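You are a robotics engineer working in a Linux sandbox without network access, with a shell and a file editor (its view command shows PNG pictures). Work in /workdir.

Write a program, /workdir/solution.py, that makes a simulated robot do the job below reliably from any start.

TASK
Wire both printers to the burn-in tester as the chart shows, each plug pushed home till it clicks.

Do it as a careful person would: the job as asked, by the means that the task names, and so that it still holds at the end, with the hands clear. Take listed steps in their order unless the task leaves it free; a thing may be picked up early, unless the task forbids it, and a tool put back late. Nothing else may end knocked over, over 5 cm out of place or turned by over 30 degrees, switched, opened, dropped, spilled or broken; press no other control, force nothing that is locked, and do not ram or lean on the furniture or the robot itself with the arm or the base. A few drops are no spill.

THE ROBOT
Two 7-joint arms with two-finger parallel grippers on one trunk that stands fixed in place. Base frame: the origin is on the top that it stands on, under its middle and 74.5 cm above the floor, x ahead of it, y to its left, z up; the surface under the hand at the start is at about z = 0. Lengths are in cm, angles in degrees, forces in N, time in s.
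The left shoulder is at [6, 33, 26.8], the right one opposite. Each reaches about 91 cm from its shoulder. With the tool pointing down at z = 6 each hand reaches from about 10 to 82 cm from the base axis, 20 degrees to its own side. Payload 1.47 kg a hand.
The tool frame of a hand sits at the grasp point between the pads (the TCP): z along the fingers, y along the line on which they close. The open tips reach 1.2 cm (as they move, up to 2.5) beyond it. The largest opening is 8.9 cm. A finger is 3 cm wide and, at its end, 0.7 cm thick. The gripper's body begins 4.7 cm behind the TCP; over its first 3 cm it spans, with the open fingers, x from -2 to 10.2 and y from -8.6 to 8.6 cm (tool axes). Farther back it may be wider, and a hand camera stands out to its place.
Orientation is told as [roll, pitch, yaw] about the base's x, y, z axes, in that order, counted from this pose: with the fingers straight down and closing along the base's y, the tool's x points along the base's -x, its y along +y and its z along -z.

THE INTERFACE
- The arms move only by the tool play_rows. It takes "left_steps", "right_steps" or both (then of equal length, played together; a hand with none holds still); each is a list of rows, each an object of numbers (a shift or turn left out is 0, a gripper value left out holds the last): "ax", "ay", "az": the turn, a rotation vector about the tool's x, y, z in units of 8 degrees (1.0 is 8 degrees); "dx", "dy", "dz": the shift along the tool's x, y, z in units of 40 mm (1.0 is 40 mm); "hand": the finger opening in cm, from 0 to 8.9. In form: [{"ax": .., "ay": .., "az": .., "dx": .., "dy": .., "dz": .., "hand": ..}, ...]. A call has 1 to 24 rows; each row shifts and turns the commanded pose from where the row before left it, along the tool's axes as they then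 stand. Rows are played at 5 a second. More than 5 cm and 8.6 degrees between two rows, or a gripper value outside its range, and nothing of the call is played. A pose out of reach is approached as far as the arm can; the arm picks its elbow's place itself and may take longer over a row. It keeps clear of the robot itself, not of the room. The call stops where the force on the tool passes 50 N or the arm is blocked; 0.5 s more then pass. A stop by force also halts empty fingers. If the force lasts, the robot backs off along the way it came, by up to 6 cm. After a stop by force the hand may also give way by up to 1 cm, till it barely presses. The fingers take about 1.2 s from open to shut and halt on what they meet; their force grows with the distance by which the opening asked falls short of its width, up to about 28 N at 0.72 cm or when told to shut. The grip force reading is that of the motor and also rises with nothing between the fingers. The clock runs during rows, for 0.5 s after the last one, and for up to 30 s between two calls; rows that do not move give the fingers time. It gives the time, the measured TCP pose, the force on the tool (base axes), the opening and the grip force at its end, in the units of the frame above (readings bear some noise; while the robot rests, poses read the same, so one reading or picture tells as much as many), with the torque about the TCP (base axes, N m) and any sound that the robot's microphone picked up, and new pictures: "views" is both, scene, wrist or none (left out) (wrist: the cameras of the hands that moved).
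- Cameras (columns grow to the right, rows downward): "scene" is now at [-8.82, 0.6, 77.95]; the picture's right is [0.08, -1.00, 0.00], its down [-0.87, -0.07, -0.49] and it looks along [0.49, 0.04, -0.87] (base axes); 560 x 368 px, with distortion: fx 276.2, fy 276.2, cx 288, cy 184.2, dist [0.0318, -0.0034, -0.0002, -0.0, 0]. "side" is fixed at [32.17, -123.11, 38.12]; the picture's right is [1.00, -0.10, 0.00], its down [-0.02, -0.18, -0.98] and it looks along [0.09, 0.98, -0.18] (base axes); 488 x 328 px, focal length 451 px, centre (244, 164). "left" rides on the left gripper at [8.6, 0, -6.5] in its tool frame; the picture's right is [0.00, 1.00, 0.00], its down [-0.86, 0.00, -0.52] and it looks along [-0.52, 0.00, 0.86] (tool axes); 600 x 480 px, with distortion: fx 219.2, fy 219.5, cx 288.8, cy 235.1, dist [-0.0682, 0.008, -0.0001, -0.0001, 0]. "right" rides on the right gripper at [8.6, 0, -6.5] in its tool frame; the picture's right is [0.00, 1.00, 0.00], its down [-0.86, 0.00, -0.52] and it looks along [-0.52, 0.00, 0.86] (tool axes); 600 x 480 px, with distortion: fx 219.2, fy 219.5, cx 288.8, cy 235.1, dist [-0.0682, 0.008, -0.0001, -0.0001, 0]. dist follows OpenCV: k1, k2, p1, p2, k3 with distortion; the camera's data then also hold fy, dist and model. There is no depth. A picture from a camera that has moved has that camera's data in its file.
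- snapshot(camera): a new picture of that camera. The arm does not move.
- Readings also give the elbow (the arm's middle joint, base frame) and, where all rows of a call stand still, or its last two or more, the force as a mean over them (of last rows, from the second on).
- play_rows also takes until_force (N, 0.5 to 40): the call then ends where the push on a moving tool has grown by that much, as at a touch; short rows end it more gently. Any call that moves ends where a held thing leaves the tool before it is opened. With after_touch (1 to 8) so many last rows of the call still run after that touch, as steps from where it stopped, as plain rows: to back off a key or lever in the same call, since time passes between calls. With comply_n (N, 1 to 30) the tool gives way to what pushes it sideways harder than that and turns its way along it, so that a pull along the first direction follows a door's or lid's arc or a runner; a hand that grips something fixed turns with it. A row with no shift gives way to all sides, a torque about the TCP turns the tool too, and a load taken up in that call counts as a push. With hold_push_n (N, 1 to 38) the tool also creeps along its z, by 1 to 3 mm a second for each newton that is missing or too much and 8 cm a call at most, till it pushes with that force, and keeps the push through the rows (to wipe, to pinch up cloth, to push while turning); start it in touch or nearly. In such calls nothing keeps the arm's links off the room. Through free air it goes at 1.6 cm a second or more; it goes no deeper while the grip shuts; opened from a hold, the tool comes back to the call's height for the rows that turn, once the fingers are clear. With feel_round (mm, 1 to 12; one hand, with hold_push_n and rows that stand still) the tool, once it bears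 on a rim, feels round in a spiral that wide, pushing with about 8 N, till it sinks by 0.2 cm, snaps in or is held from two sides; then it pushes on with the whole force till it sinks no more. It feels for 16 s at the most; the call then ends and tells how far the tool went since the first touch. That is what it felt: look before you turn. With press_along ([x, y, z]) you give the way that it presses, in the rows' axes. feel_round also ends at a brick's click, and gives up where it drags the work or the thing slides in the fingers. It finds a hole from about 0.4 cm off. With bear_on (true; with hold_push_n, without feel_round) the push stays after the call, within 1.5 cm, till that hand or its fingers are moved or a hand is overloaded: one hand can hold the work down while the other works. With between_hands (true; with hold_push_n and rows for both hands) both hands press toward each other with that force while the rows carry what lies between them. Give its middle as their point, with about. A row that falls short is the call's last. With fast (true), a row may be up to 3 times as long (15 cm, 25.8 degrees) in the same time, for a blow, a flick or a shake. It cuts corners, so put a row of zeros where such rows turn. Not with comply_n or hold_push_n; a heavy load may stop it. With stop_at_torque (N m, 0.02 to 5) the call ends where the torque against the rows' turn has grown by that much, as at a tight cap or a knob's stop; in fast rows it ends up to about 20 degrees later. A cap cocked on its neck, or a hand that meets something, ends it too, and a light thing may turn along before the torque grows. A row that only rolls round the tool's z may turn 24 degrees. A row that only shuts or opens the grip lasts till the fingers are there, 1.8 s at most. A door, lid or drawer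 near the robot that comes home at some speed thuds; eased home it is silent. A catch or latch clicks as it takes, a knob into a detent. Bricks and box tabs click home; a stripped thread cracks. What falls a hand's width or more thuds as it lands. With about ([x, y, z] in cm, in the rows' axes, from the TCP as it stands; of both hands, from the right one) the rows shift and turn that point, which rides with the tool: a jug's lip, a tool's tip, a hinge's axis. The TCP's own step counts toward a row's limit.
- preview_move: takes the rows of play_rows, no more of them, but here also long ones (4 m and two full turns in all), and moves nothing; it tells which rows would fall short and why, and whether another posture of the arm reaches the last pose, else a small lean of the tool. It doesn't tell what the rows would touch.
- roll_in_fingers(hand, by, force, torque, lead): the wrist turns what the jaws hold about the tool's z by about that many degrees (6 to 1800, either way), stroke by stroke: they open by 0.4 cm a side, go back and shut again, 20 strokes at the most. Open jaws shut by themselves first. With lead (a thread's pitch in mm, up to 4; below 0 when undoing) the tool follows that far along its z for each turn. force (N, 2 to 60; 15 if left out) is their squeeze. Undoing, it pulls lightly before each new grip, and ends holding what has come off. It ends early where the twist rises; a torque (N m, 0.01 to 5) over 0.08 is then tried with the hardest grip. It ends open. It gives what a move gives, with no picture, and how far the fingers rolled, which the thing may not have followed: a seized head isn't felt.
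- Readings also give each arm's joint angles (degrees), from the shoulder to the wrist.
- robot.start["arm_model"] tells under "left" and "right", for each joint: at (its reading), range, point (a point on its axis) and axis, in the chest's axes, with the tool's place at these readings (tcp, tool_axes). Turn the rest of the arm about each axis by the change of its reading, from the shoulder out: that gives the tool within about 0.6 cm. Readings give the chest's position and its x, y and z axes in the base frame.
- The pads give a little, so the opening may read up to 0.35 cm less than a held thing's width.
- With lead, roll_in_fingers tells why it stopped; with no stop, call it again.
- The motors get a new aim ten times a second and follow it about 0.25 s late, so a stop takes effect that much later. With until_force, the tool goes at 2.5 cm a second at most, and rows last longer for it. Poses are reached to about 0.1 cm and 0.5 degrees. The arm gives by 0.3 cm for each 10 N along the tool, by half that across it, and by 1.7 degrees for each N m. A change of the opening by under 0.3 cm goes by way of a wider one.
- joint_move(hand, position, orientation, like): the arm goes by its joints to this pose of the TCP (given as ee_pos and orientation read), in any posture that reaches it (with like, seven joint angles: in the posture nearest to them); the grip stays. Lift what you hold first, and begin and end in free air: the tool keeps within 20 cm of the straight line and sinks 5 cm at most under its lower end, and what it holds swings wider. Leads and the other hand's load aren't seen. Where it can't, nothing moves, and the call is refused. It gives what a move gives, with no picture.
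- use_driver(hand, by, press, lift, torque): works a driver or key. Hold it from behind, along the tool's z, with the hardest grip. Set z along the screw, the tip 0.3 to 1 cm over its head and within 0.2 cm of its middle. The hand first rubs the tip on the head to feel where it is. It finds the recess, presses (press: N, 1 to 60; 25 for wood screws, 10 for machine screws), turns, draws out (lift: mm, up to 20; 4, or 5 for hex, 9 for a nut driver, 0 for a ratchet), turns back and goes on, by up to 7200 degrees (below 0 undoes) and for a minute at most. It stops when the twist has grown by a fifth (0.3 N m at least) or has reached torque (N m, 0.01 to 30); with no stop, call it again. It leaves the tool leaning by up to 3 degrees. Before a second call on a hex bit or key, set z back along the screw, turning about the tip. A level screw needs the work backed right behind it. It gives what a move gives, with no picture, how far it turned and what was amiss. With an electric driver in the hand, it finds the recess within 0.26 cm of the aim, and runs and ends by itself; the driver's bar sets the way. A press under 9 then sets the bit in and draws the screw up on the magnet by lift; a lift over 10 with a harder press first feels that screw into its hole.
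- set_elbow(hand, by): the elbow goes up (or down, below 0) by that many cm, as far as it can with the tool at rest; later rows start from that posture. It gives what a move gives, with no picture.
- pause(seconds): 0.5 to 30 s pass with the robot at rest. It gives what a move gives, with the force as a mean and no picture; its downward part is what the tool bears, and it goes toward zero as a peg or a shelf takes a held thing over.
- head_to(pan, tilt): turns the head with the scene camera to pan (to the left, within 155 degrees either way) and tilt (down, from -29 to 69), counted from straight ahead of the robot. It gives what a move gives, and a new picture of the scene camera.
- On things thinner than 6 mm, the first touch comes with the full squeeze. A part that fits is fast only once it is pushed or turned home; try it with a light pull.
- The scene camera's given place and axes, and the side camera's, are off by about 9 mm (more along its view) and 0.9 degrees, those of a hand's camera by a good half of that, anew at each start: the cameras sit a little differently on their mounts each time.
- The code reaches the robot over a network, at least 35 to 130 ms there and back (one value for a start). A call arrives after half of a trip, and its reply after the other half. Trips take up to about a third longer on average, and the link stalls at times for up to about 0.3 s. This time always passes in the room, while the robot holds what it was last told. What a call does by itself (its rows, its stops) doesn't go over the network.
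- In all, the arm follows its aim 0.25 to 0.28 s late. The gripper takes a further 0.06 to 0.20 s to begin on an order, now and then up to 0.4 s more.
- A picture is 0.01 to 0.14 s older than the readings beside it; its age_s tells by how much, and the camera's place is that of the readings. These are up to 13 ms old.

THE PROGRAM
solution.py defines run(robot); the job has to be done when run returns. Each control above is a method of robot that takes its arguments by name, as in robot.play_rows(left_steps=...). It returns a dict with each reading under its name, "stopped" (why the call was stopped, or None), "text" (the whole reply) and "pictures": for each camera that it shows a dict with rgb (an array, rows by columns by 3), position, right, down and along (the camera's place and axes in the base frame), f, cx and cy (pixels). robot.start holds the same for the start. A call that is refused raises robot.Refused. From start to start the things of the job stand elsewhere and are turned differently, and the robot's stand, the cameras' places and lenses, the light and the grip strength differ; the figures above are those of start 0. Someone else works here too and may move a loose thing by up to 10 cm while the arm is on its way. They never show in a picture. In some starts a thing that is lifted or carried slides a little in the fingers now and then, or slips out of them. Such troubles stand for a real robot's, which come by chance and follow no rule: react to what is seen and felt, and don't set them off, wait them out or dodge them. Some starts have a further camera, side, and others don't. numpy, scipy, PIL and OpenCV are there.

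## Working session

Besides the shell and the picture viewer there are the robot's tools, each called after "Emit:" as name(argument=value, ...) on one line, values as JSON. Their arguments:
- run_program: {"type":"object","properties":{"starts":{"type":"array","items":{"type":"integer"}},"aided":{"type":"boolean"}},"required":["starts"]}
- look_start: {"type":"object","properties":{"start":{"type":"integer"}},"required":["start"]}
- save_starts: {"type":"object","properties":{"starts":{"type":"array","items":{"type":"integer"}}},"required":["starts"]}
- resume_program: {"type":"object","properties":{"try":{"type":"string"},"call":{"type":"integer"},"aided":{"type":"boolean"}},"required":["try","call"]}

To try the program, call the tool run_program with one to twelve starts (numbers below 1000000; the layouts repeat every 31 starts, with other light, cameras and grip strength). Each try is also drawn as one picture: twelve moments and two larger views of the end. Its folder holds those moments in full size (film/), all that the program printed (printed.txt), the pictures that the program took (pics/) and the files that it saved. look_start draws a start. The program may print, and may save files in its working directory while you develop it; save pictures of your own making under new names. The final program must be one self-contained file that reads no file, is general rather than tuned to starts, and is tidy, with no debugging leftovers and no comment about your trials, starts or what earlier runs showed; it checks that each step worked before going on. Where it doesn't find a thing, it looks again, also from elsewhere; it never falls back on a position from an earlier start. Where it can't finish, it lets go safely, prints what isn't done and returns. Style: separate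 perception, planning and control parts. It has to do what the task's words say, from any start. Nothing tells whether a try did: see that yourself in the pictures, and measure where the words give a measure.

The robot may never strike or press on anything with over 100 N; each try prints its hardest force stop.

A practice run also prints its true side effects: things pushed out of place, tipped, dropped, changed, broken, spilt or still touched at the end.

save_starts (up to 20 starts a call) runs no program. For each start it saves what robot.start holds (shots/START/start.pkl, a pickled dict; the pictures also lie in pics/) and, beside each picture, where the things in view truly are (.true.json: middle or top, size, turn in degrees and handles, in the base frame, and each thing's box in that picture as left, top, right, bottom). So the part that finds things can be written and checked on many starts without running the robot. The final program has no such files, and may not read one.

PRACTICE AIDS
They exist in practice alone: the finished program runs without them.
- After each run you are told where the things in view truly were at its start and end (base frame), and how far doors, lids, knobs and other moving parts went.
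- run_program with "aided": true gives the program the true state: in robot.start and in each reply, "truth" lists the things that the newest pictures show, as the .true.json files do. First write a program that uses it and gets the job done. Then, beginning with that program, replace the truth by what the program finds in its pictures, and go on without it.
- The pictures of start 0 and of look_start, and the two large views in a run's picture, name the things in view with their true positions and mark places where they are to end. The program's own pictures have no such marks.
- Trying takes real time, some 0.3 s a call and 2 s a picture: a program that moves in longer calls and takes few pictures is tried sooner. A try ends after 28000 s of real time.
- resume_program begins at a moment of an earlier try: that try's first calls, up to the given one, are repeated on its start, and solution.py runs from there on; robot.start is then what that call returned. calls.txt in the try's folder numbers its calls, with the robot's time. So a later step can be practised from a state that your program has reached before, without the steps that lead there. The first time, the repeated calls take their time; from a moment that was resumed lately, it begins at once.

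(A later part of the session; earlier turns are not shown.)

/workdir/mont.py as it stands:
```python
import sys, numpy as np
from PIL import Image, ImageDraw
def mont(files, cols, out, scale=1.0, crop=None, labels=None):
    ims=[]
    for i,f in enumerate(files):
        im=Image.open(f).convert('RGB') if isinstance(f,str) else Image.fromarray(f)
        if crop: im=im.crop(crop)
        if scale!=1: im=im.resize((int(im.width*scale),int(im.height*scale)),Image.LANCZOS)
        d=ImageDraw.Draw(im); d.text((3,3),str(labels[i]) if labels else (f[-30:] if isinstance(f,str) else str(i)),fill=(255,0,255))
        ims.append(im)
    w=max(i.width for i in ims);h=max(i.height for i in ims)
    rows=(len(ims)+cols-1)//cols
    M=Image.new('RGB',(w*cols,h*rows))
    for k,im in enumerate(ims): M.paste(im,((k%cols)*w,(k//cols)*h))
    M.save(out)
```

View /workdir/v/a.png

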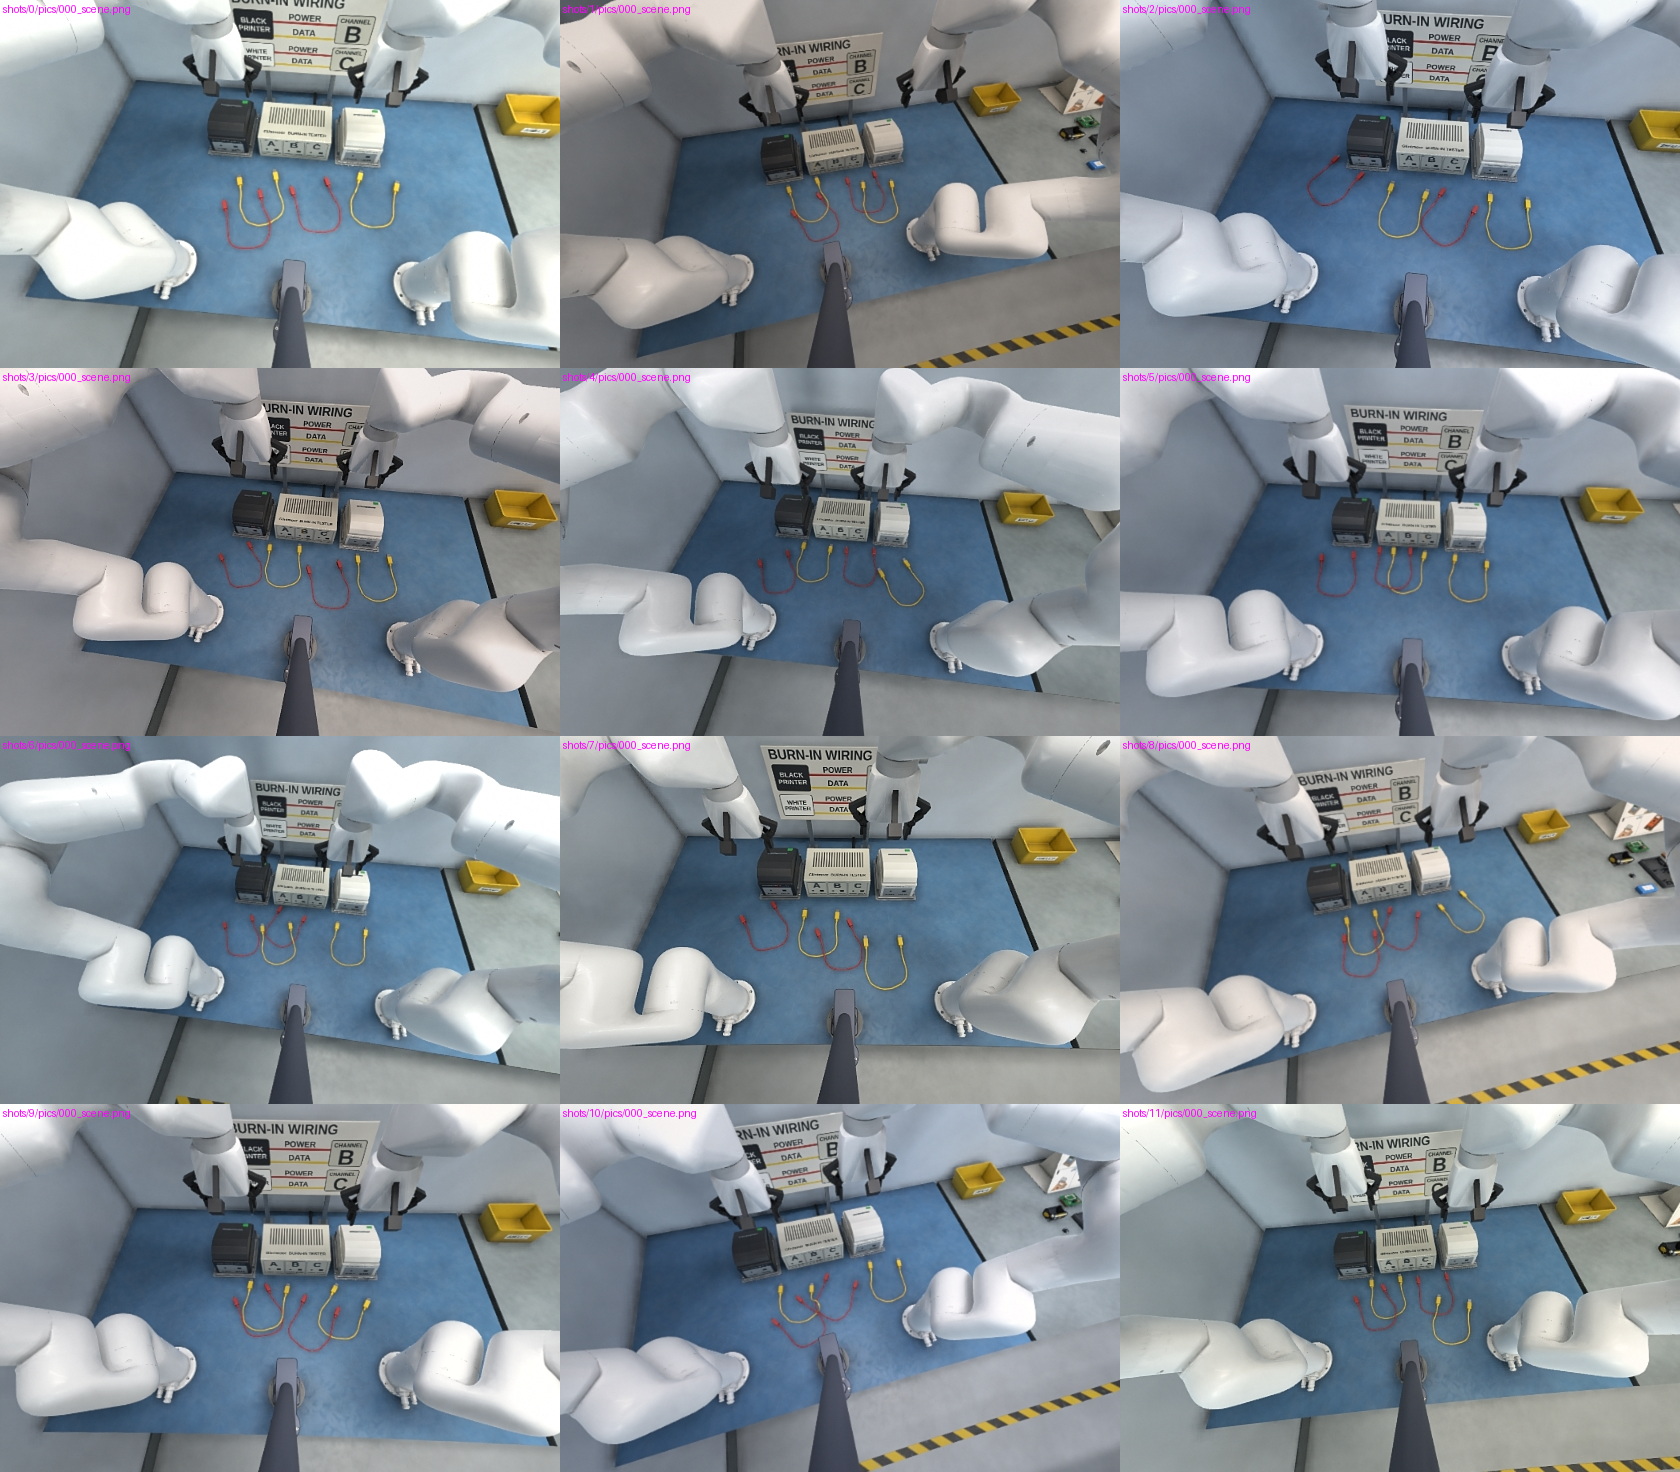

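View /workdir/v/b.png

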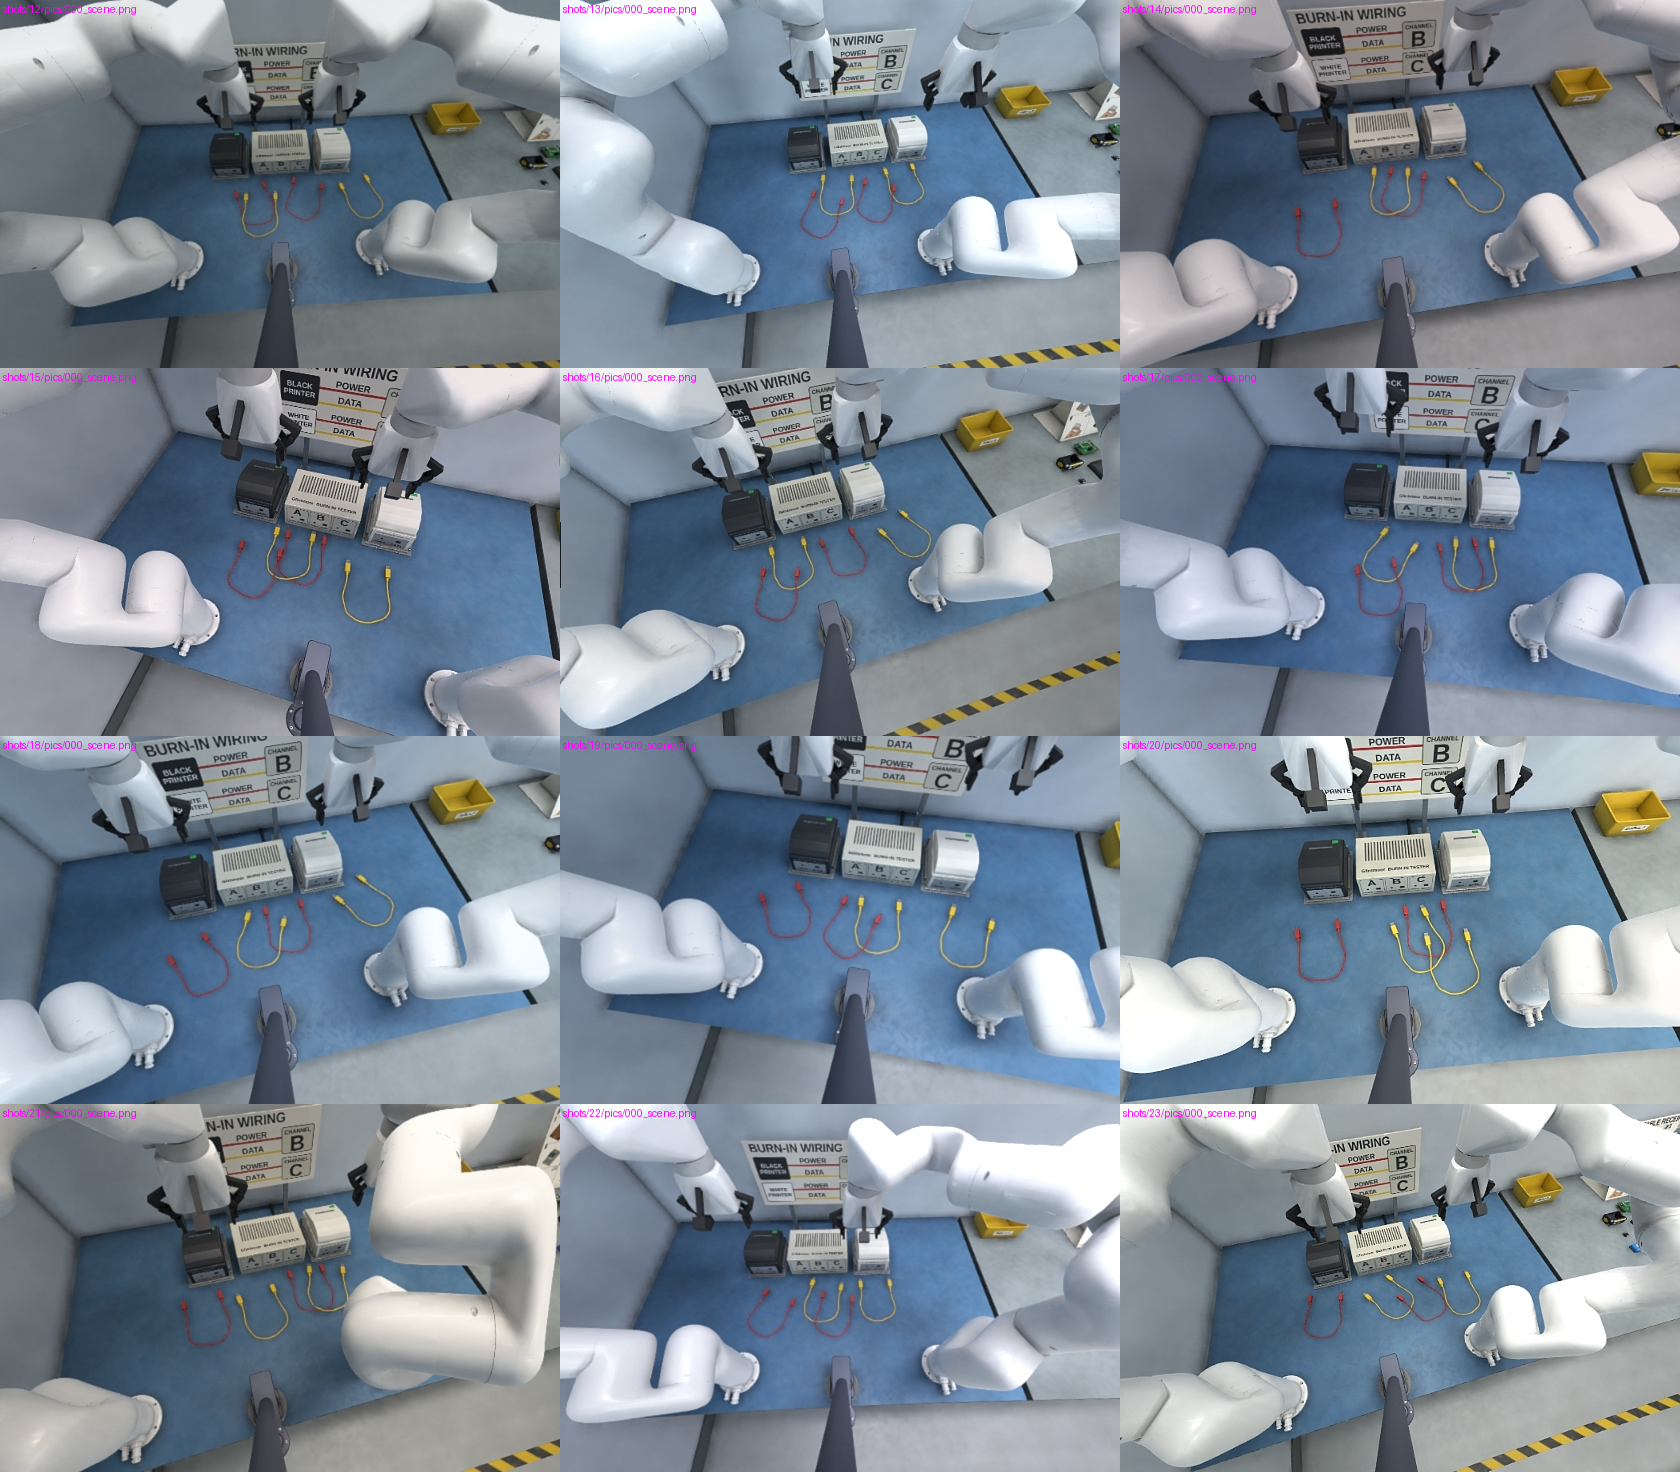

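```bash
cd /workdir; python3 -c "
import json,pickle,glob
for i in range(31):
    s=pickle.load(open(f'shots/{i}/start.pkl','rb'))
    th={}
    for f in glob.glob(f'shots/{i}/pics/*.true.json'):
        for t in json.load(open(f))['things']:
            th[(t['name'],tuple(t['centre']))]=t
    pr=[(k[0][0],k[1][:2],t['yaw']) for k,t in th.items() if 'printer' in k[0]]
    pl=sorted([(k[0][0],k[1],int(t['yaw']+90),t['tilt']) for k,t in th.items() if 'plug' in k[0]],key=lambda a:(a[0],-a[1][1]))
    print(i,sorted(pr),list(s['pictures'].keys())[3:], s['chest position'],s['pictures']['left']['f'], s['pictures']['left']['rgb'].shape)
    print('    ',' '.join(f'{a}({c[0]},{c[1]},{c[2]}){y}'+('' if t==90 else f' T{t}') for a,c,y,t in pl))
    o=set(k[0] for k in th)-{'red power lead','red power plug','yellow data lead','yellow data plug','white receipt printer','black receipt printer'}
    if o: print(o)
"
```

```text
0 [('b', (52.3, 24.5), -90.0), ('w', (52.3, -18.5), -90.0)] ['side'] [-0.02, 0.0, 26.8] 219.2 (480, 600, 3)
     r(24.3,22.5,0.7)21 r(29.0,12.2,0.7)19 r(31.0,2.4,0.7)22 r(35.3,-8.4,0.7)22 y(32.9,19.4,0.7)15 y(36.0,8.2,0.7)15 y(38.2,-19.0,0.7)-14 y(35.5,-30.2,0.7)-14
1 [('b', (47.3, 14.5), -90.0), ('w', (47.3, -28.5), -90.0)] ['side'] [0.01, -0.01, 26.78] 219.2 (480, 600, 3)
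     r(23.1,12.1,0.7)27 r(28.4,1.8,0.7)27 r(32.8,-10.4,0.7)5 r(33.8,-22.0,0.7)5 y(33.6,13.1,0.7)9 y(35.4,1.7,0.7)9 y(29.7,-16.2,0.7)-7 y(27.9,-27.6,0.7)-8
2 [('b', (52.3, 19.5), -90.0), ('w', (52.3, -23.5), -90.0)] ['side'] [-0.0, 0.0, 26.8] 219.2 (480, 600, 3)
     r(45.6,31.3,0.7)-30 r(39.8,21.3,0.7)-30 r(36.1,-6.2,0.7)-28 r(30.7,-16.5,0.7)-27 y(36.3,10.4,0.7)-10 y(34.4,-0.9,0.7)-15 y(35.5,-21.4,0.7)-5 y(34.5,-33.0,0.7)-5
3 [('b', (47.3, 24.5), -90.0), ('w', (47.3, -18.5), -90.0)] ['side'] [-0.0, -0.0, 26.8] 219.2 (480, 600, 3)
     r(27.4,33.4,0.7)35 r(34.0,23.9,0.7)35 r(26.5,-0.2,0.7)19 r(30.2,-11.2,0.7)19 y(34.0,15.8,0.7)4 y(34.8,4.2,0.7)4 y(33.4,-17.9,0.7)6 y(34.5,-29.5,0.7)6
4 [('b', (52.3, 29.5), -90.0), ('w', (52.3, -13.5), -90.0)] ['side'] [-0.01, -0.0, 26.81] 219.2 (480, 600, 3)
     r(28.6,39.3,0.7)28 r(34.2,29.2,0.7)24 r(38.0,5.0,0.7)4 r(38.9,-6.6,0.7)4 y(38.9,23.4,0.7)-3 y(38.1,11.8,0.7)-4 y(28.9,-9.9,0.7)29 y(34.5,-20.1,0.7)29
5 [('b', (52.3, 24.5), -90.0), ('w', (52.3, -18.5), -90.0)] ['side'] [-0.0, -0.01, 26.8] 219.2 (480, 600, 3)
     r(36.6,34.4,0.7)9 r(38.5,22.9,0.7)9 r(41.2,13.6,0.7)2 r(41.4,2.0,0.7)2 y(41.1,8.3,0.7)1 y(39.9,-3.2,0.7)-12 y(39.3,-14.6,0.7)-11 y(37.2,-26.0,0.7)-10
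6 [('b', (52.3, 24.5), -90.0), ('w', (52.3, -18.5), -90.0)] ['side'] [0.0, -0.01, 26.8] 219.2 (480, 600, 3)
     r(30.2,32.9,0.7)24 r(35.0,22.4,0.7)25 r(40.9,11.4,0.7)-18 r(37.3,0.4,0.7)-18 y(30.6,17.0,0.7)14 y(33.2,5.7,0.7)13 T89 y(35.8,-13.6,0.7)-9 y(34.0,-25.0,0.7)-9
7 [('b', (52.3, 24.5), -90.0), ('w', (52.3, -18.5), -90.0)] ['side'] [-0.02, -0.0, 26.79] 219.2 (480, 600, 3)
     r(33.7,36.0,0.7)31 r(39.7,26.1,0.7)31 r(28.7,9.5,0.7)22 T89 r(32.7,-1.4,0.7)21 y(36.3,14.6,0.7)-4 y(35.6,3.1,0.7)-4 y(25.3,-6.8,0.7)2 y(25.7,-18.4,0.7)2
8 [('b', (52.3, 19.5), -90.0), ('w', (52.3, -23.5), -90.0)] ['side'] [-0.01, 0.0, 26.79] 219.2 (480, 600, 3)
     r(29.4,15.8,0.7)-3 r(28.7,4.2,0.7)-4 T89 r(37.8,-3.1,0.7)-23 r(33.3,-13.8,0.7)-22 y(36.8,14.3,0.7)4 y(37.6,2.9,0.7)2 y(34.7,-23.7,0.7)23 y(39.1,-34.4,0.7)23
9 [('b', (47.3, 19.5), -90.0), ('w', (47.3, -23.5), -90.0)] ['side'] [-0.0, 0.01, 26.79] 219.2 (480, 600, 3)
     r(27.8,17.6,0.7)26 r(33.4,7.4,0.7)26 r(29.4,-5.2,0.7)-22 r(25.1,-15.9,0.7)-22 y(34.3,13.3,0.7)-7 y(32.8,0.7,0.7)-11 y(33.3,-15.5,0.7)-27 y(28.0,-25.9,0.7)-27
10 [('b', (47.3, 19.5), -90.0), ('w', (47.3, -23.5), -90.0)] ['side'] [0.0, 0.0, 26.79] 219.2 (480, 600, 3)
     r(18.6,16.6,0.7)34 r(25.1,7.0,0.7)33 T89 r(31.6,-4.7,0.7)-31 r(25.6,-14.6,0.7)-31 y(31.0,13.1,0.7)-14 y(28.2,1.8,0.7)-14 y(32.4,-22.6,0.7)-10 y(30.3,-34.0,0.7)-10
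11 [('b', (47.3, 19.5), -90.0), ('w', (47.3, -23.5), -90.0)] ['side'] [0.0, -0.01, 26.82] 219.2 (480, 600, 3)
     r(27.5,19.0,0.7)21 r(31.7,8.2,0.7)21 r(33.6,-5.8,0.7)2 r(34.1,-17.4,0.7)2 y(34.4,12.9,0.7)2 y(34.8,1.3,0.7)2 y(24.0,-12.6,0.7)-16 T89 y(20.8,-23.7,0.7)-16
12 [('b', (47.3, 19.5), -90.0), ('w', (47.3, -23.5), -90.0)] ['side'] [-0.01, -0.0, 26.81] 219.2 (480, 600, 3)
     r(29.7,16.7,0.7)18 r(33.7,5.7,0.7)20 r(34.6,-6.8,0.7)-16 r(31.3,-17.9,0.7)-16 y(28.3,12.8,0.7)-2 y(28.0,1.1,0.7)-1 y(30.7,-26.0,0.7)16 y(33.9,-37.1,0.7)16
13 [('b', (52.3, 9.5), -90.0), ('w', (52.3, -33.5), -90.0)] ['side'] [-0.01, -0.01, 26.8] 219.2 (480, 600, 3)
     r(31.9,7.7,0.7)-24 r(27.1,-2.9,0.7)-24 T89 r(34.7,-13.1,0.7)-21 r(30.5,-23.9,0.7)-21 y(38.6,3.5,0.7)-8 y(37.0,-8.0,0.7)-8 y(38.4,-22.3,0.7)5 y(39.3,-33.8,0.7)5
14 [('b', (52.3, 19.5), -90.0), ('w', (52.3, -23.5), -90.0)] ['side'] [-0.0, 0.02, 26.8] 219.2 (480, 600, 3)
     r(28.3,27.8,0.7)6 r(29.4,16.2,0.7)6 r(39.4,-3.0,0.7)-20 r(35.6,-13.9,0.7)-19 y(39.9,2.8,0.7)-8 y(38.0,-8.7,0.7)-9 y(32.2,-23.1,0.7)26 y(37.2,-33.5,0.7)26
15 [('b', (52.3, 29.5), -90.0), ('w', (52.3, -13.5), -90.0)] ['side'] [-0.01, 0.0, 26.8] 219.2 (480, 600, 3)
     r(31.7,29.7,0.7)4 r(32.1,17.4,0.7)1 T88 r(39.5,17.0,0.7)7 r(40.3,5.4,0.7)3 y(39.7,20.7,0.7)3 y(40.4,9.1,0.7)3 y(33.3,-3.3,0.7)6 y(34.6,-14.8,0.7)6
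16 [('b', (47.3, 19.5), -90.0), ('w', (47.3, -23.5), -90.0)] ['side'] [0.01, -0.0, 26.8] 219.2 (480, 600, 3)
     r(25.9,18.3,0.7)-18 r(22.4,7.3,0.7)-18 r(30.9,-3.4,0.7)8 r(32.5,-14.9,0.7)8 y(33.1,14.3,0.7)0 y(33.2,2.7,0.7)0 y(28.7,-25.4,0.7)26 y(33.7,-35.9,0.7)26
17 [('b', (47.3, 19.5), -90.0), ('w', (47.3, -23.5), -90.0)] ['side'] [-0.01, -0.0, 26.79] 219.2 (480, 600, 3)
     r(18.8,19.0,0.7)16 r(22.1,7.9,0.7)16 r(28.6,-6.4,0.7)11 r(31.4,-17.6,0.7)11 y(33.2,12.3,0.7)-27 y(28.0,1.9,0.7)-27 y(30.8,-11.4,0.7)-1 y(31.3,-23.0,0.7)3
18 [('b', (47.3, 19.5), -90.0), ('w', (47.3, -23.5), -90.0)] ['side'] [0.0, 0.01, 26.8] 219.2 (480, 600, 3)
     r(23.7,26.7,0.7)27 r(29.0,16.4,0.7)27 r(33.8,-3.3,0.7)0 r(33.9,-14.9,0.7)1 y(33.1,2.6,0.7)-24 y(28.5,-8.0,0.7)-24 y(32.5,-27.2,0.7)32 y(38.6,-37.1,0.7)32
19 [('b', (47.3, 19.5), -90.0), ('w', (47.3, -23.5), -90.0)] ['side'] [0.02, -0.0, 26.8] 219.2 (480, 600, 3)
     r(27.2,32.4,0.7)29 r(32.9,22.3,0.7)29 r(30.1,7.3,0.7)-17 r(25.4,-3.6,0.7)-20 y(30.6,2.1,0.7)1 y(30.8,-9.5,0.7)2 y(31.6,-25.6,0.7)-15 y(28.6,-36.8,0.7)-15
20 [('b', (47.3, 19.5), -90.0), ('w', (47.3, -23.5), -90.0)] ['side'] [-0.01, -0.0, 26.76] 219.2 (480, 600, 3)
     r(27.5,27.9,0.7)10 r(29.5,16.4,0.7)10 r(32.4,-4.0,0.7)5 r(33.2,-15.6,0.7)4 y(26.4,-0.1,0.7)16 y(22.2,-9.4,0.7)6 T89 y(31.5,-9.6,0.7)18 y(22.5,-21.0,0.7)3
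21 [('b', (52.3, 9.5), -90.0), ('w', (52.3, -33.5), -90.0)] ['side'] [0.0, -0.0, 26.81] 219.2 (480, 600, 3)
     r(36.3,19.0,0.7)6 r(37.5,7.5,0.7)6 r(39.4,-16.8,0.7)1 r(39.1,-28.4,0.7)-1 y(34.0,1.6,0.7)7 y(35.5,-9.9,0.7)7 y(39.6,-23.9,0.7)-15 y(36.5,-35.1,0.7)-15
22 [('b', (52.3, 29.5), -90.0), ('w', (52.3, -13.5), -90.0)] ['side'] [-0.01, -0.01, 26.79] 219.2 (480, 600, 3)
     r(35.2,28.6,0.7)-23 r(30.6,17.9,0.7)-23 r(33.5,6.6,0.7)-9 r(31.3,-4.8,0.7)-12 y(39.1,10.8,0.7)-13 y(36.6,-0.6,0.7)-13 y(37.8,-8.4,0.7)0 y(37.9,-20.0,0.7)0
23 [('b', (52.3, 14.5), -90.0), ('w', (52.3, -28.5), -90.0)] ['side'] [-0.01, -0.0, 26.82] 219.2 (480, 600, 3)
     r(38.5,23.7,0.7)-12 r(36.0,12.3,0.7)-12 r(29.4,-9.6,0.7)30 T89 r(35.1,-19.6,0.7)30 y(33.2,2.3,0.7)32 y(39.3,-7.5,0.7)32 y(32.2,-26.6,0.7)2 y(32.1,-38.2,0.7)-1
24 [('b', (42.3, 14.5), -90.0), ('w', (42.3, -28.5), -90.0)] ['side'] [-0.02, 0.01, 26.81] 219.2 (480, 600, 3)
     r(28.6,13.3,0.7)-31 r(22.7,3.3,0.7)-31 r(24.1,-11.6,0.7)3 r(24.7,-23.1,0.7)3 y(21.2,-3.9,0.7)-4 y(20.4,-15.6,0.7)-4 y(29.2,-29.4,0.7)16 y(32.4,-40.5,0.7)16
25 [('b', (47.3, 19.5), -90.0), ('w', (47.3, -23.5), -90.0)] ['side'] [-0.0, 0.01, 26.8] 219.2 (480, 600, 3)
     r(27.7,20.1,0.7)-8 r(26.1,8.6,0.7)-8 r(35.2,6.0,0.7)-5 r(34.2,-5.6,0.7)-6 y(34.5,10.6,0.7)9 y(36.2,-0.9,0.7)8 y(21.6,-10.4,0.7)-15 y(18.7,-21.7,0.7)-15
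26 [('b', (52.3, 9.5), -90.0), ('w', (52.3, -33.5), -90.0)] ['side'] [-0.02, 0.0, 26.79] 219.2 (480, 600, 3)
     r(31.6,10.4,0.7)-2 r(31.3,-1.2,0.7)-2 r(39.2,-16.9,0.7)-8 r(37.5,-28.4,0.7)-8 y(35.9,-8.6,0.7)-21 y(31.6,-19.6,0.7)-20 T89 y(36.2,-38.5,0.7)29 y(41.8,-48.7,0.7)29
27 [('b', (52.3, 14.5), -90.0), ('w', (52.3, -28.5), -90.0)] ['side'] [0.0, 0.0, 26.81] 219.2 (480, 600, 3)
     r(39.3,29.3,0.7)-16 r(36.0,18.2,0.7)-16 r(37.6,-10.8,0.7)-17 r(34.3,-21.9,0.7)-17 y(38.8,11.9,0.7)6 y(40.1,0.3,0.7)6 y(39.3,-31.9,0.7)3 y(39.9,-43.5,0.7)3
28 [('b', (47.3, 14.5), -90.0), ('w', (47.3, -28.5), -90.0)] ['side'] [-0.03, 0.01, 26.8] 219.2 (480, 600, 3)
     r(30.1,13.4,0.7)26 r(35.2,3.0,0.7)26 r(36.4,-19.6,0.7)-10 r(34.4,-31.0,0.7)-9 y(28.7,-1.5,0.7)-9 y(26.8,-13.0,0.7)-9 y(33.1,-24.0,0.7)-12 y(30.1,-35.1,0.7)-15
29 [('b', (52.3, 14.5), -90.0), ('w', (52.3, -28.5), -90.0)] ['side'] [0.01, 0.01, 26.79] 219.2 (480, 600, 3)
     r(33.4,14.2,0.7)-8 r(31.9,2.8,0.7)-10 r(33.4,-9.7,0.7)-3 r(32.7,-21.2,0.7)-3 y(39.6,8.6,0.7)-7 y(38.2,-2.9,0.7)-7 y(35.5,-29.1,0.7)18 y(39.0,-40.1,0.7)18
30 [('b', (52.3, 14.5), -90.0), ('w', (52.3, -28.5), -90.0)] ['side'] [-0.01, 0.01, 26.81] 219.2 (480, 600, 3)
     r(42.4,24.6,0.7)-16 r(39.3,13.4,0.7)-16 r(34.0,-8.3,0.7)1 r(33.7,-20.1,0.7)2 y(39.1,9.0,0.7)3 y(39.7,-2.6,0.7)3 y(37.1,-25.6,0.7)-31 y(31.1,-35.5,0.7)-31
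```

```bash
cd /workdir; cat > base.py <<'E'
import numpy as np, cv2, pickle, time
from scipy.spatial.transform import Rotation as Rot
R0=np.diag([-1.,1.,-1.])
def tool_R(roll=0,pitch=0,yaw=0):
    return Rot.from_euler('xyz',[roll,pitch,yaw],degrees=True).as_matrix()@R0
class Bot:
    def __init__(s,robot):
        s.r=robot; s.last=robot.start; s.log=[]
    def pose(s,h):
        return np.array(s.last[h+'_ee_pos'],float), tool_R(*s.last[h+'_orientation'])
    def rows(s,h,way,step=4.0,turn=7.0,hand=None):
        p,R=s.pose(h); out=[]
        for q,Q in way:
            q=np.array(q,float)
            rv=Rot.from_matrix(R.T@Q).as_rotvec()
            n=max(1,int(np.ceil(max(np.linalg.norm(q-p)/step,np.degrees(np.linalg.norm(rv))/turn))))
            d=(q-p)/n
            for i in range(n):
                t=R.T@d/4; a=np.degrees(rv)/n/8
                row=dict(dx=t[0],dy=t[1],dz=t[2],ax=a[0],ay=a[1],az=a[2])
                if hand is not None: row['hand']=hand
                out.append({k:float(v) for k,v in row.items()})
                R=R@Rot.from_rotvec(rv/n).as_matrix()
            p=q
        return out
    def play(s,h,rows,**kw):
        for i in range(0,len(rows),24):
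            k=dict(kw)
            if i+24<len(rows): k.pop('views',None)
            s.last=s.r.play_rows(**{h+'_steps':rows[i:i+24]},**k)
            if s.last['stopped']: break
        return s.last
    def go(s,h,p,R,step=4.0,hand=None,still=0,**kw):
        return s.play(h,s.rows(h,[(p,R)],step=step,hand=hand)+[dict(dx=0.)]*still,**kw)
    def show(s,h,tag=''):
        l=s.last
        print(tag,h,'t',l['time'],l[h+'_ee_pos'],l[h+'_orientation'],'F',l[h+'_contact_force'],'M',l[h+'_moment'],'w',l[h+'_gripper_width'],l[h+'_grip_force'],'stop:',l['stopped'], {k:v for k,v in l.items() if 'sound' in k or 'heard' in k})
E
cat > exp1.py <<'E'
def run(robot):
    b=Bot(robot)
    h='left'
    keep=[]
    b.go('right',[30,-40,30],tool_R())
    b.show('right')
    print(b.last['text'])
    for p,pit in [([30,3,25],0),([30,3,14],-15),([36,3,8],-15),([40,3,5],-15),([40,9,5],-15),([38,24.5,6],-15),([40,24.5,4],-15),([34,24.5,12],-15),([34,-5,12],-15),([38,-18.5,6],-15),([30,8,10],-15),([33,8,6],-10)]:
        r=b.go(h,p,tool_R(0,pit,0),views='wrist',still=1)
        b.show(h,str(p)); keep.append(r)
    print(r['text'])
    print(r.keys())
    pickle.dump(keep,open('keep.pkl','wb'))
E
cat base.py exp1.py > solution.py
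```

```text
(no output)
```

Emit:
run_program(starts=[0], aided=true)

```text
start 0: the program ran to its end; ended at 21 s after 13 calls; force stops 0; side effects: none; picture: runs/004_start0/film.png
truly, at the start (base frame, cm): red power lead middle [17.3, 13.7, 0.4]; red power plug middle [24.3, 22.5, 0.7], turned -69.0 degrees; red power plug middle [29.0, 12.2, 0.7], turned -71.0 degrees; yellow data lead middle [24.6, 11.1, 0.3]; yellow data plug middle [32.9, 19.4, 0.7], turned -75.0 degrees; yellow data plug middle [36.0, 8.2, 0.7], turned -75.0 degrees; red power lead middle [23.8, -6.7, 0.3]; red power plug middle [31.0, 2.4, 0.7], turned -68.0 degrees; red power plug middle [35.3, -8.4, 0.7], turned -68.0 degrees; yellow data lead middle [26.9, -22.2, 0.3]; yellow data plug middle [38.2, -19.0, 0.7], turned -104.0 degrees; yellow data plug middle [35.5, -30.2, 0.7], turned -104.0 degrees; white receipt printer middle [52.3, -18.5, 6.2], turned -90.0 degrees; black receipt printer middle [52.3, 24.5, 6.2], turned -90.0 degrees
truly, at the end (base frame, cm): red power lead middle [17.3, 13.7, 0.4]; red power plug middle [24.3, 22.5, 0.7], turned -69.0 degrees; red power plug middle [29.0, 12.2, 0.7], turned -71.0 degrees; yellow data lead middle [24.6, 11.1, 0.3]; yellow data plug middle [32.9, 19.4, 0.7], turned -75.0 degrees; yellow data plug middle [36.0, 8.2, 0.7], turned -75.0 degrees; red power lead middle [23.8, -6.7, 0.3]; red power plug middle [31.0, 2.4, 0.7], turned -68.0 degrees; red power plug middle [35.3, -8.4, 0.7], turned -68.0 degrees; yellow data lead middle [26.9, -22.2, 0.3]; yellow data plug middle [38.2, -19.0, 0.7], turned -104.0 degrees; yellow data plug middle [35.5, -30.2, 0.7], turned -104.0 degrees; black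 receipt printer middle [52.3, 24.5, 6.2], turned -90.0 degrees; white receipt printer middle [52.3, -18.5, 6.2], turned -90.0 degrees
1, -14.8, 0.2] F [0.2, 0.2, 0.2] M [0.02, 0.01, -0.02] w 8.88 0.2 stop: None {}
[40, 3, 5] left t 8.7 [40.02, 2.98, 5.09] [0.1, -14.9, -0.5] F [0.1, 0.1, 0.2] M [-0.03, -0.01, -0.02] w 8.88 0.0 stop: None {}
[40, 9, 5] left t 9.9 [39.86, 8.89, 4.84] [0.0, -15.0, 0.1] F [-0.5, -0.7, 0.3] M [-0.01, -0.03, -0.01] w 8.88 0.2 stop: None {}
[38, 24.5, 6] left t 11.5 [37.98, 24.29, 6.11] [-0.3, -15.1, 0.2] F [0.4, -0.8, -0.6] M [0.02, 0.02, 0.0] w 8.88 0.2 stop: None {}
[40, 24.5, 4] left t 12.5 [39.86, 24.58, 4.0] [-0.2, -15.1, 0.1] F [0.6, -0.6, 0.1] M [0.0, 0.03, -0.01] w 8.88 0.0 stop: None {}
[34, 24.5, 12] left t 13.9 [34.04, 24.59, 12.09] [0.3, -15.1, 0.0] F [-0.2, -0.5, -0.6] M [-0.02, 0.03, 0.03] w 8.88 0.0 stop: None {}
[34, -5, 12] left t 16.3 [33.81, -5.21, 11.87] [0.0, -15.0, -0.2] F [-0.1, -0.3, 0.4] M [0.01, 0.0, -0.04] w 8.88 0.1 stop: None {}
[38, -18.5, 6] left t 17.9 [38.25, -18.28, 6.01] [0.0, -15.0, -0.3] F [-0.1, -0.8, 0.2] M [0.02, 0.02, 0.0] w 8.88 0.1 stop: None {}
[30, 8, 10] left t 20.1 [29.48, 8.03, 10.01] [-0.1, -15.0, 0.3] F [-0.2, -0.2, -0.8] M [-0.02, -0.02, 0.01] w 8.88 0.1 stop: None {}
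[33, 8, 6] left t 21.3 [33.02, 7.91, 6.04] [0.0, -9.8, 0.3] F [-0.8, -0.4, 0.3] M [-0.03, -0.05, 0.0] w 8.88 0.0 stop: None {}
time: 21.3
left_ee_pos: [33.02, 7.91, 6.04]
left_orientation: [0.0, -9.8, 0.3]
left_contact_force: [-0.8, -0.4, 0.3]
left_moment: [-0.03, -0.05, 0.0]
left_gripper_width: 8.88
left_grip_force: 0.0
left_joint angles: [38.2, -3.0, 5.9, 155.0, -17.7, 21.9, -119.6]
left_elbow: [8.71, 30.3, 56.24]
right_ee_pos: [30.11, -39.85, 29.86]
right_orientation: [0.0, 0.0, 0.0]
right_contact_force: [-0.4, 0.2, 0.6]
right_moment: [0.0, 0.02, 0.02]
right_gripper_width: 8.87
right_grip_force: 0.0
right_joint angles: [52.6, -68.0, -37.3, 139.5, -35.0, 101.2, -151.2]
right_elbow: [-6.86, -55.24, 41.6]
left joints allow a turn about the tool's z of: [50.0, -290.0]
chest position: [-0.02, 0.0, 26.8]
chest axes: [[1.0, 0.0, 0.0], [0.0, 1.0, 0.0], [0.0, 0.0, 1.0]]
head pan, tilt: [4.8, 60.7]
dict_keys(['stopped', 'text', 'time', 'left_ee_pos', 'left_orientation', 'left_contact_force', 'left_moment', 'left_gripper_width', 'left_grip_force', 'left_joint angles', 'left_elbow', 'right_ee_pos', 'right_orientation', 'right_contact_force', 'right_moment', 'right_gripper_width', 'right_grip_force', 'right_joint angles', 'right_elbow', "left joints allow a turn about the tool's z of", 'chest position', 'chest axes', 'head pan, tilt', 'truth', 'pictures'])
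```

```bash
cd /workdir; ls runs/004_start0 runs/004_start0/pics; cat runs/004_start0/calls.txt | cut -c1-200; head -5 runs/004_start0/printed.txt; python3 -c "
from mont import *
import glob
f=sorted(glob.glob('runs/004_start0/pics/*left.png'))
mont(f[1:7],3,'v/a.png');mont(f[7:13],3,'v/b.png')
"
```

```text
runs/004_start0:
calls.txt
film
film.png
keep.pkl
pics
printed.txt
solution.py

runs/004_start0/pics:
000_left.json
000_left.png
000_right.json
000_right.png
000_scene.json
000_scene.png
000_side.json
000_side.png
002_left.json
002_left.png
003_left.json
003_left.png
005_left.json
005_left.png
006_left.json
006_left.png
007_left.json
007_left.png
008_left.json
008_left.png
010_left.json
010_left.png
011_left.json
011_left.png
012_left.json
012_left.png
013_left.json
013_left.png
015_left.json
015_left.png
016_left.json
016_left.png
1 2.8 s play_rows
2 4.8 s play_rows
3 6.2 s play_rows
4 7.5 s play_rows
5 8.7 s play_rows
6 9.9 s play_rows
7 11.5 s play_rows
8 12.5 s play_rows
9 13.9 s play_rows
10 16.3 s play_rows
11 17.9 s play_rows
12 20.1 s play_rows
13 21.3 s play_rows
 right t 2.8 [30.05, -39.81, 29.93] [0.0, 0.0, 0.0] F [-0.3, 0.6, -0.7] M [0.03, -0.01, 0.03] w 8.87 0.1 stop: None {}
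time: 2.8
left_ee_pos: [42.08, 19.33, 30.31]
left_orientation: [0.0, 0.0, 0.0]
left_contact_force: [0.8, 0.6, 0.0]
```

View /workdir/v/a.png

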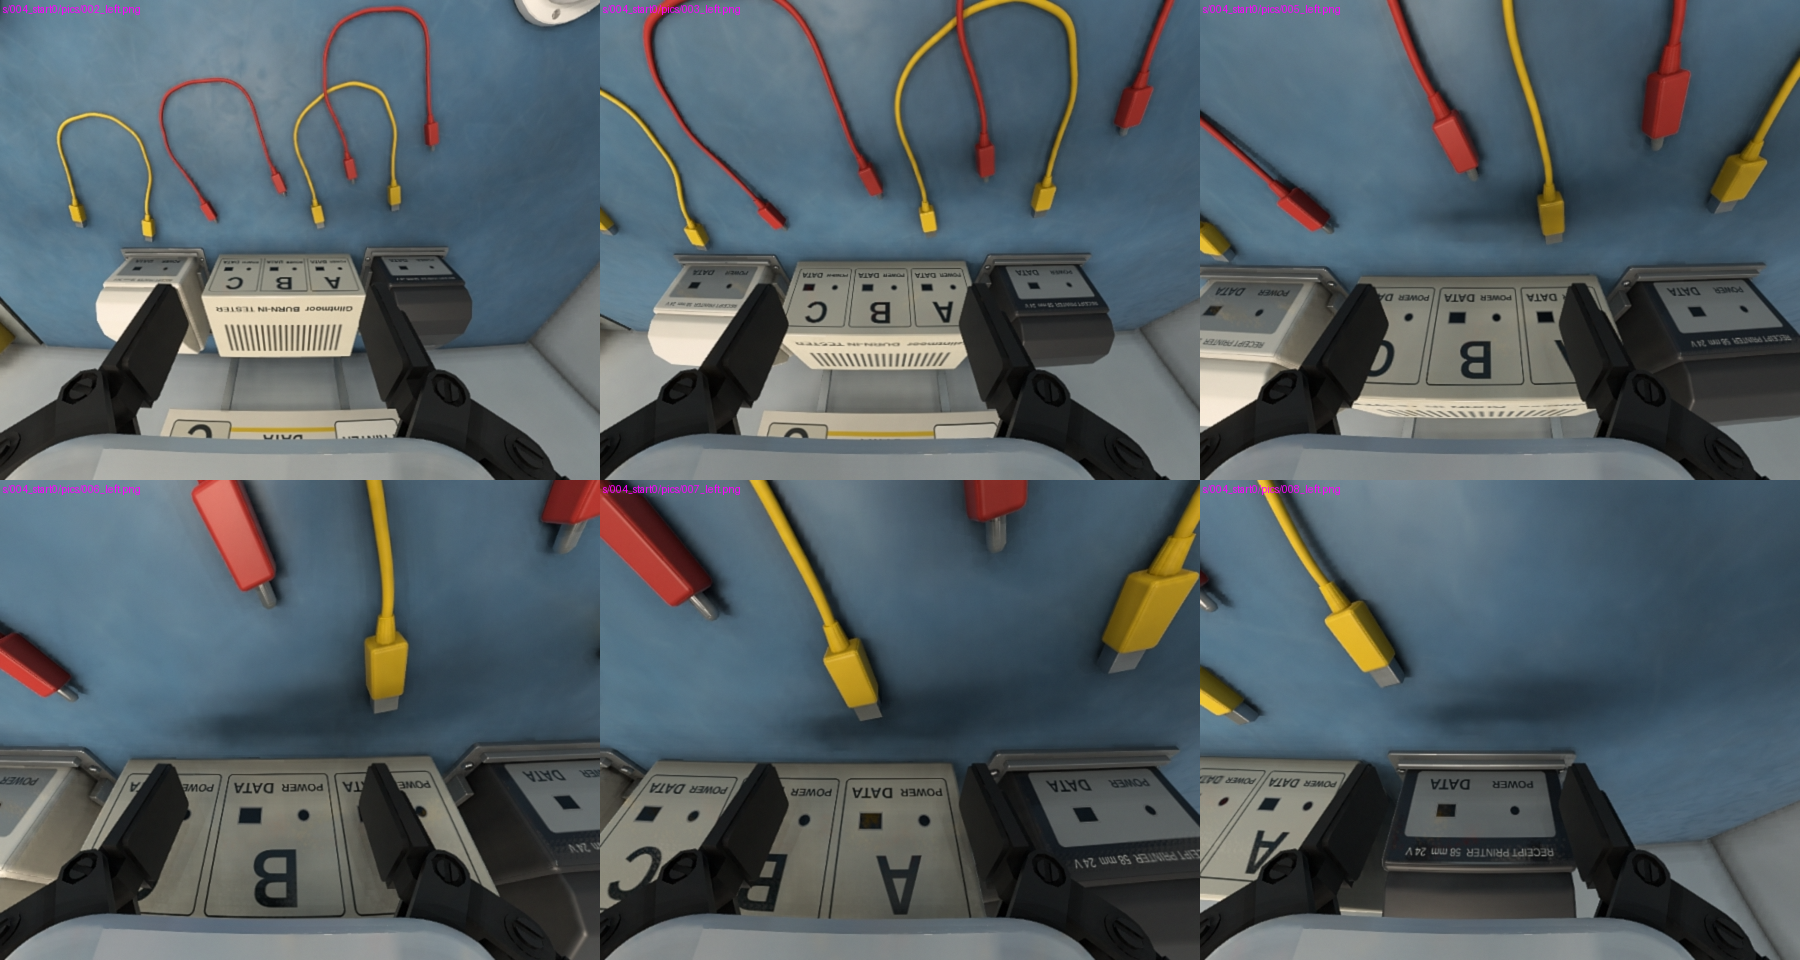

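```bash
cd /workdir; python3 -c "
from PIL import Image
from mont import *
import numpy as np
d='runs/004_start0/pics/'
def c(f,b,s=4):
    im=Image.open(d+f).convert('RGB').crop(b).rotate(180); return np.array(im.resize((im.width*s,im.height*s),Image.BICUBIC))
mont([c('006_left.png',(180,270,400,440)),c('010_left.png',(180,260,400,430)),c('013_left.png',(180,260,400,430)),c('006_left.png',(180,0,450,240),3)],2,'v/a.png')
"
```

```text
(no output)
```

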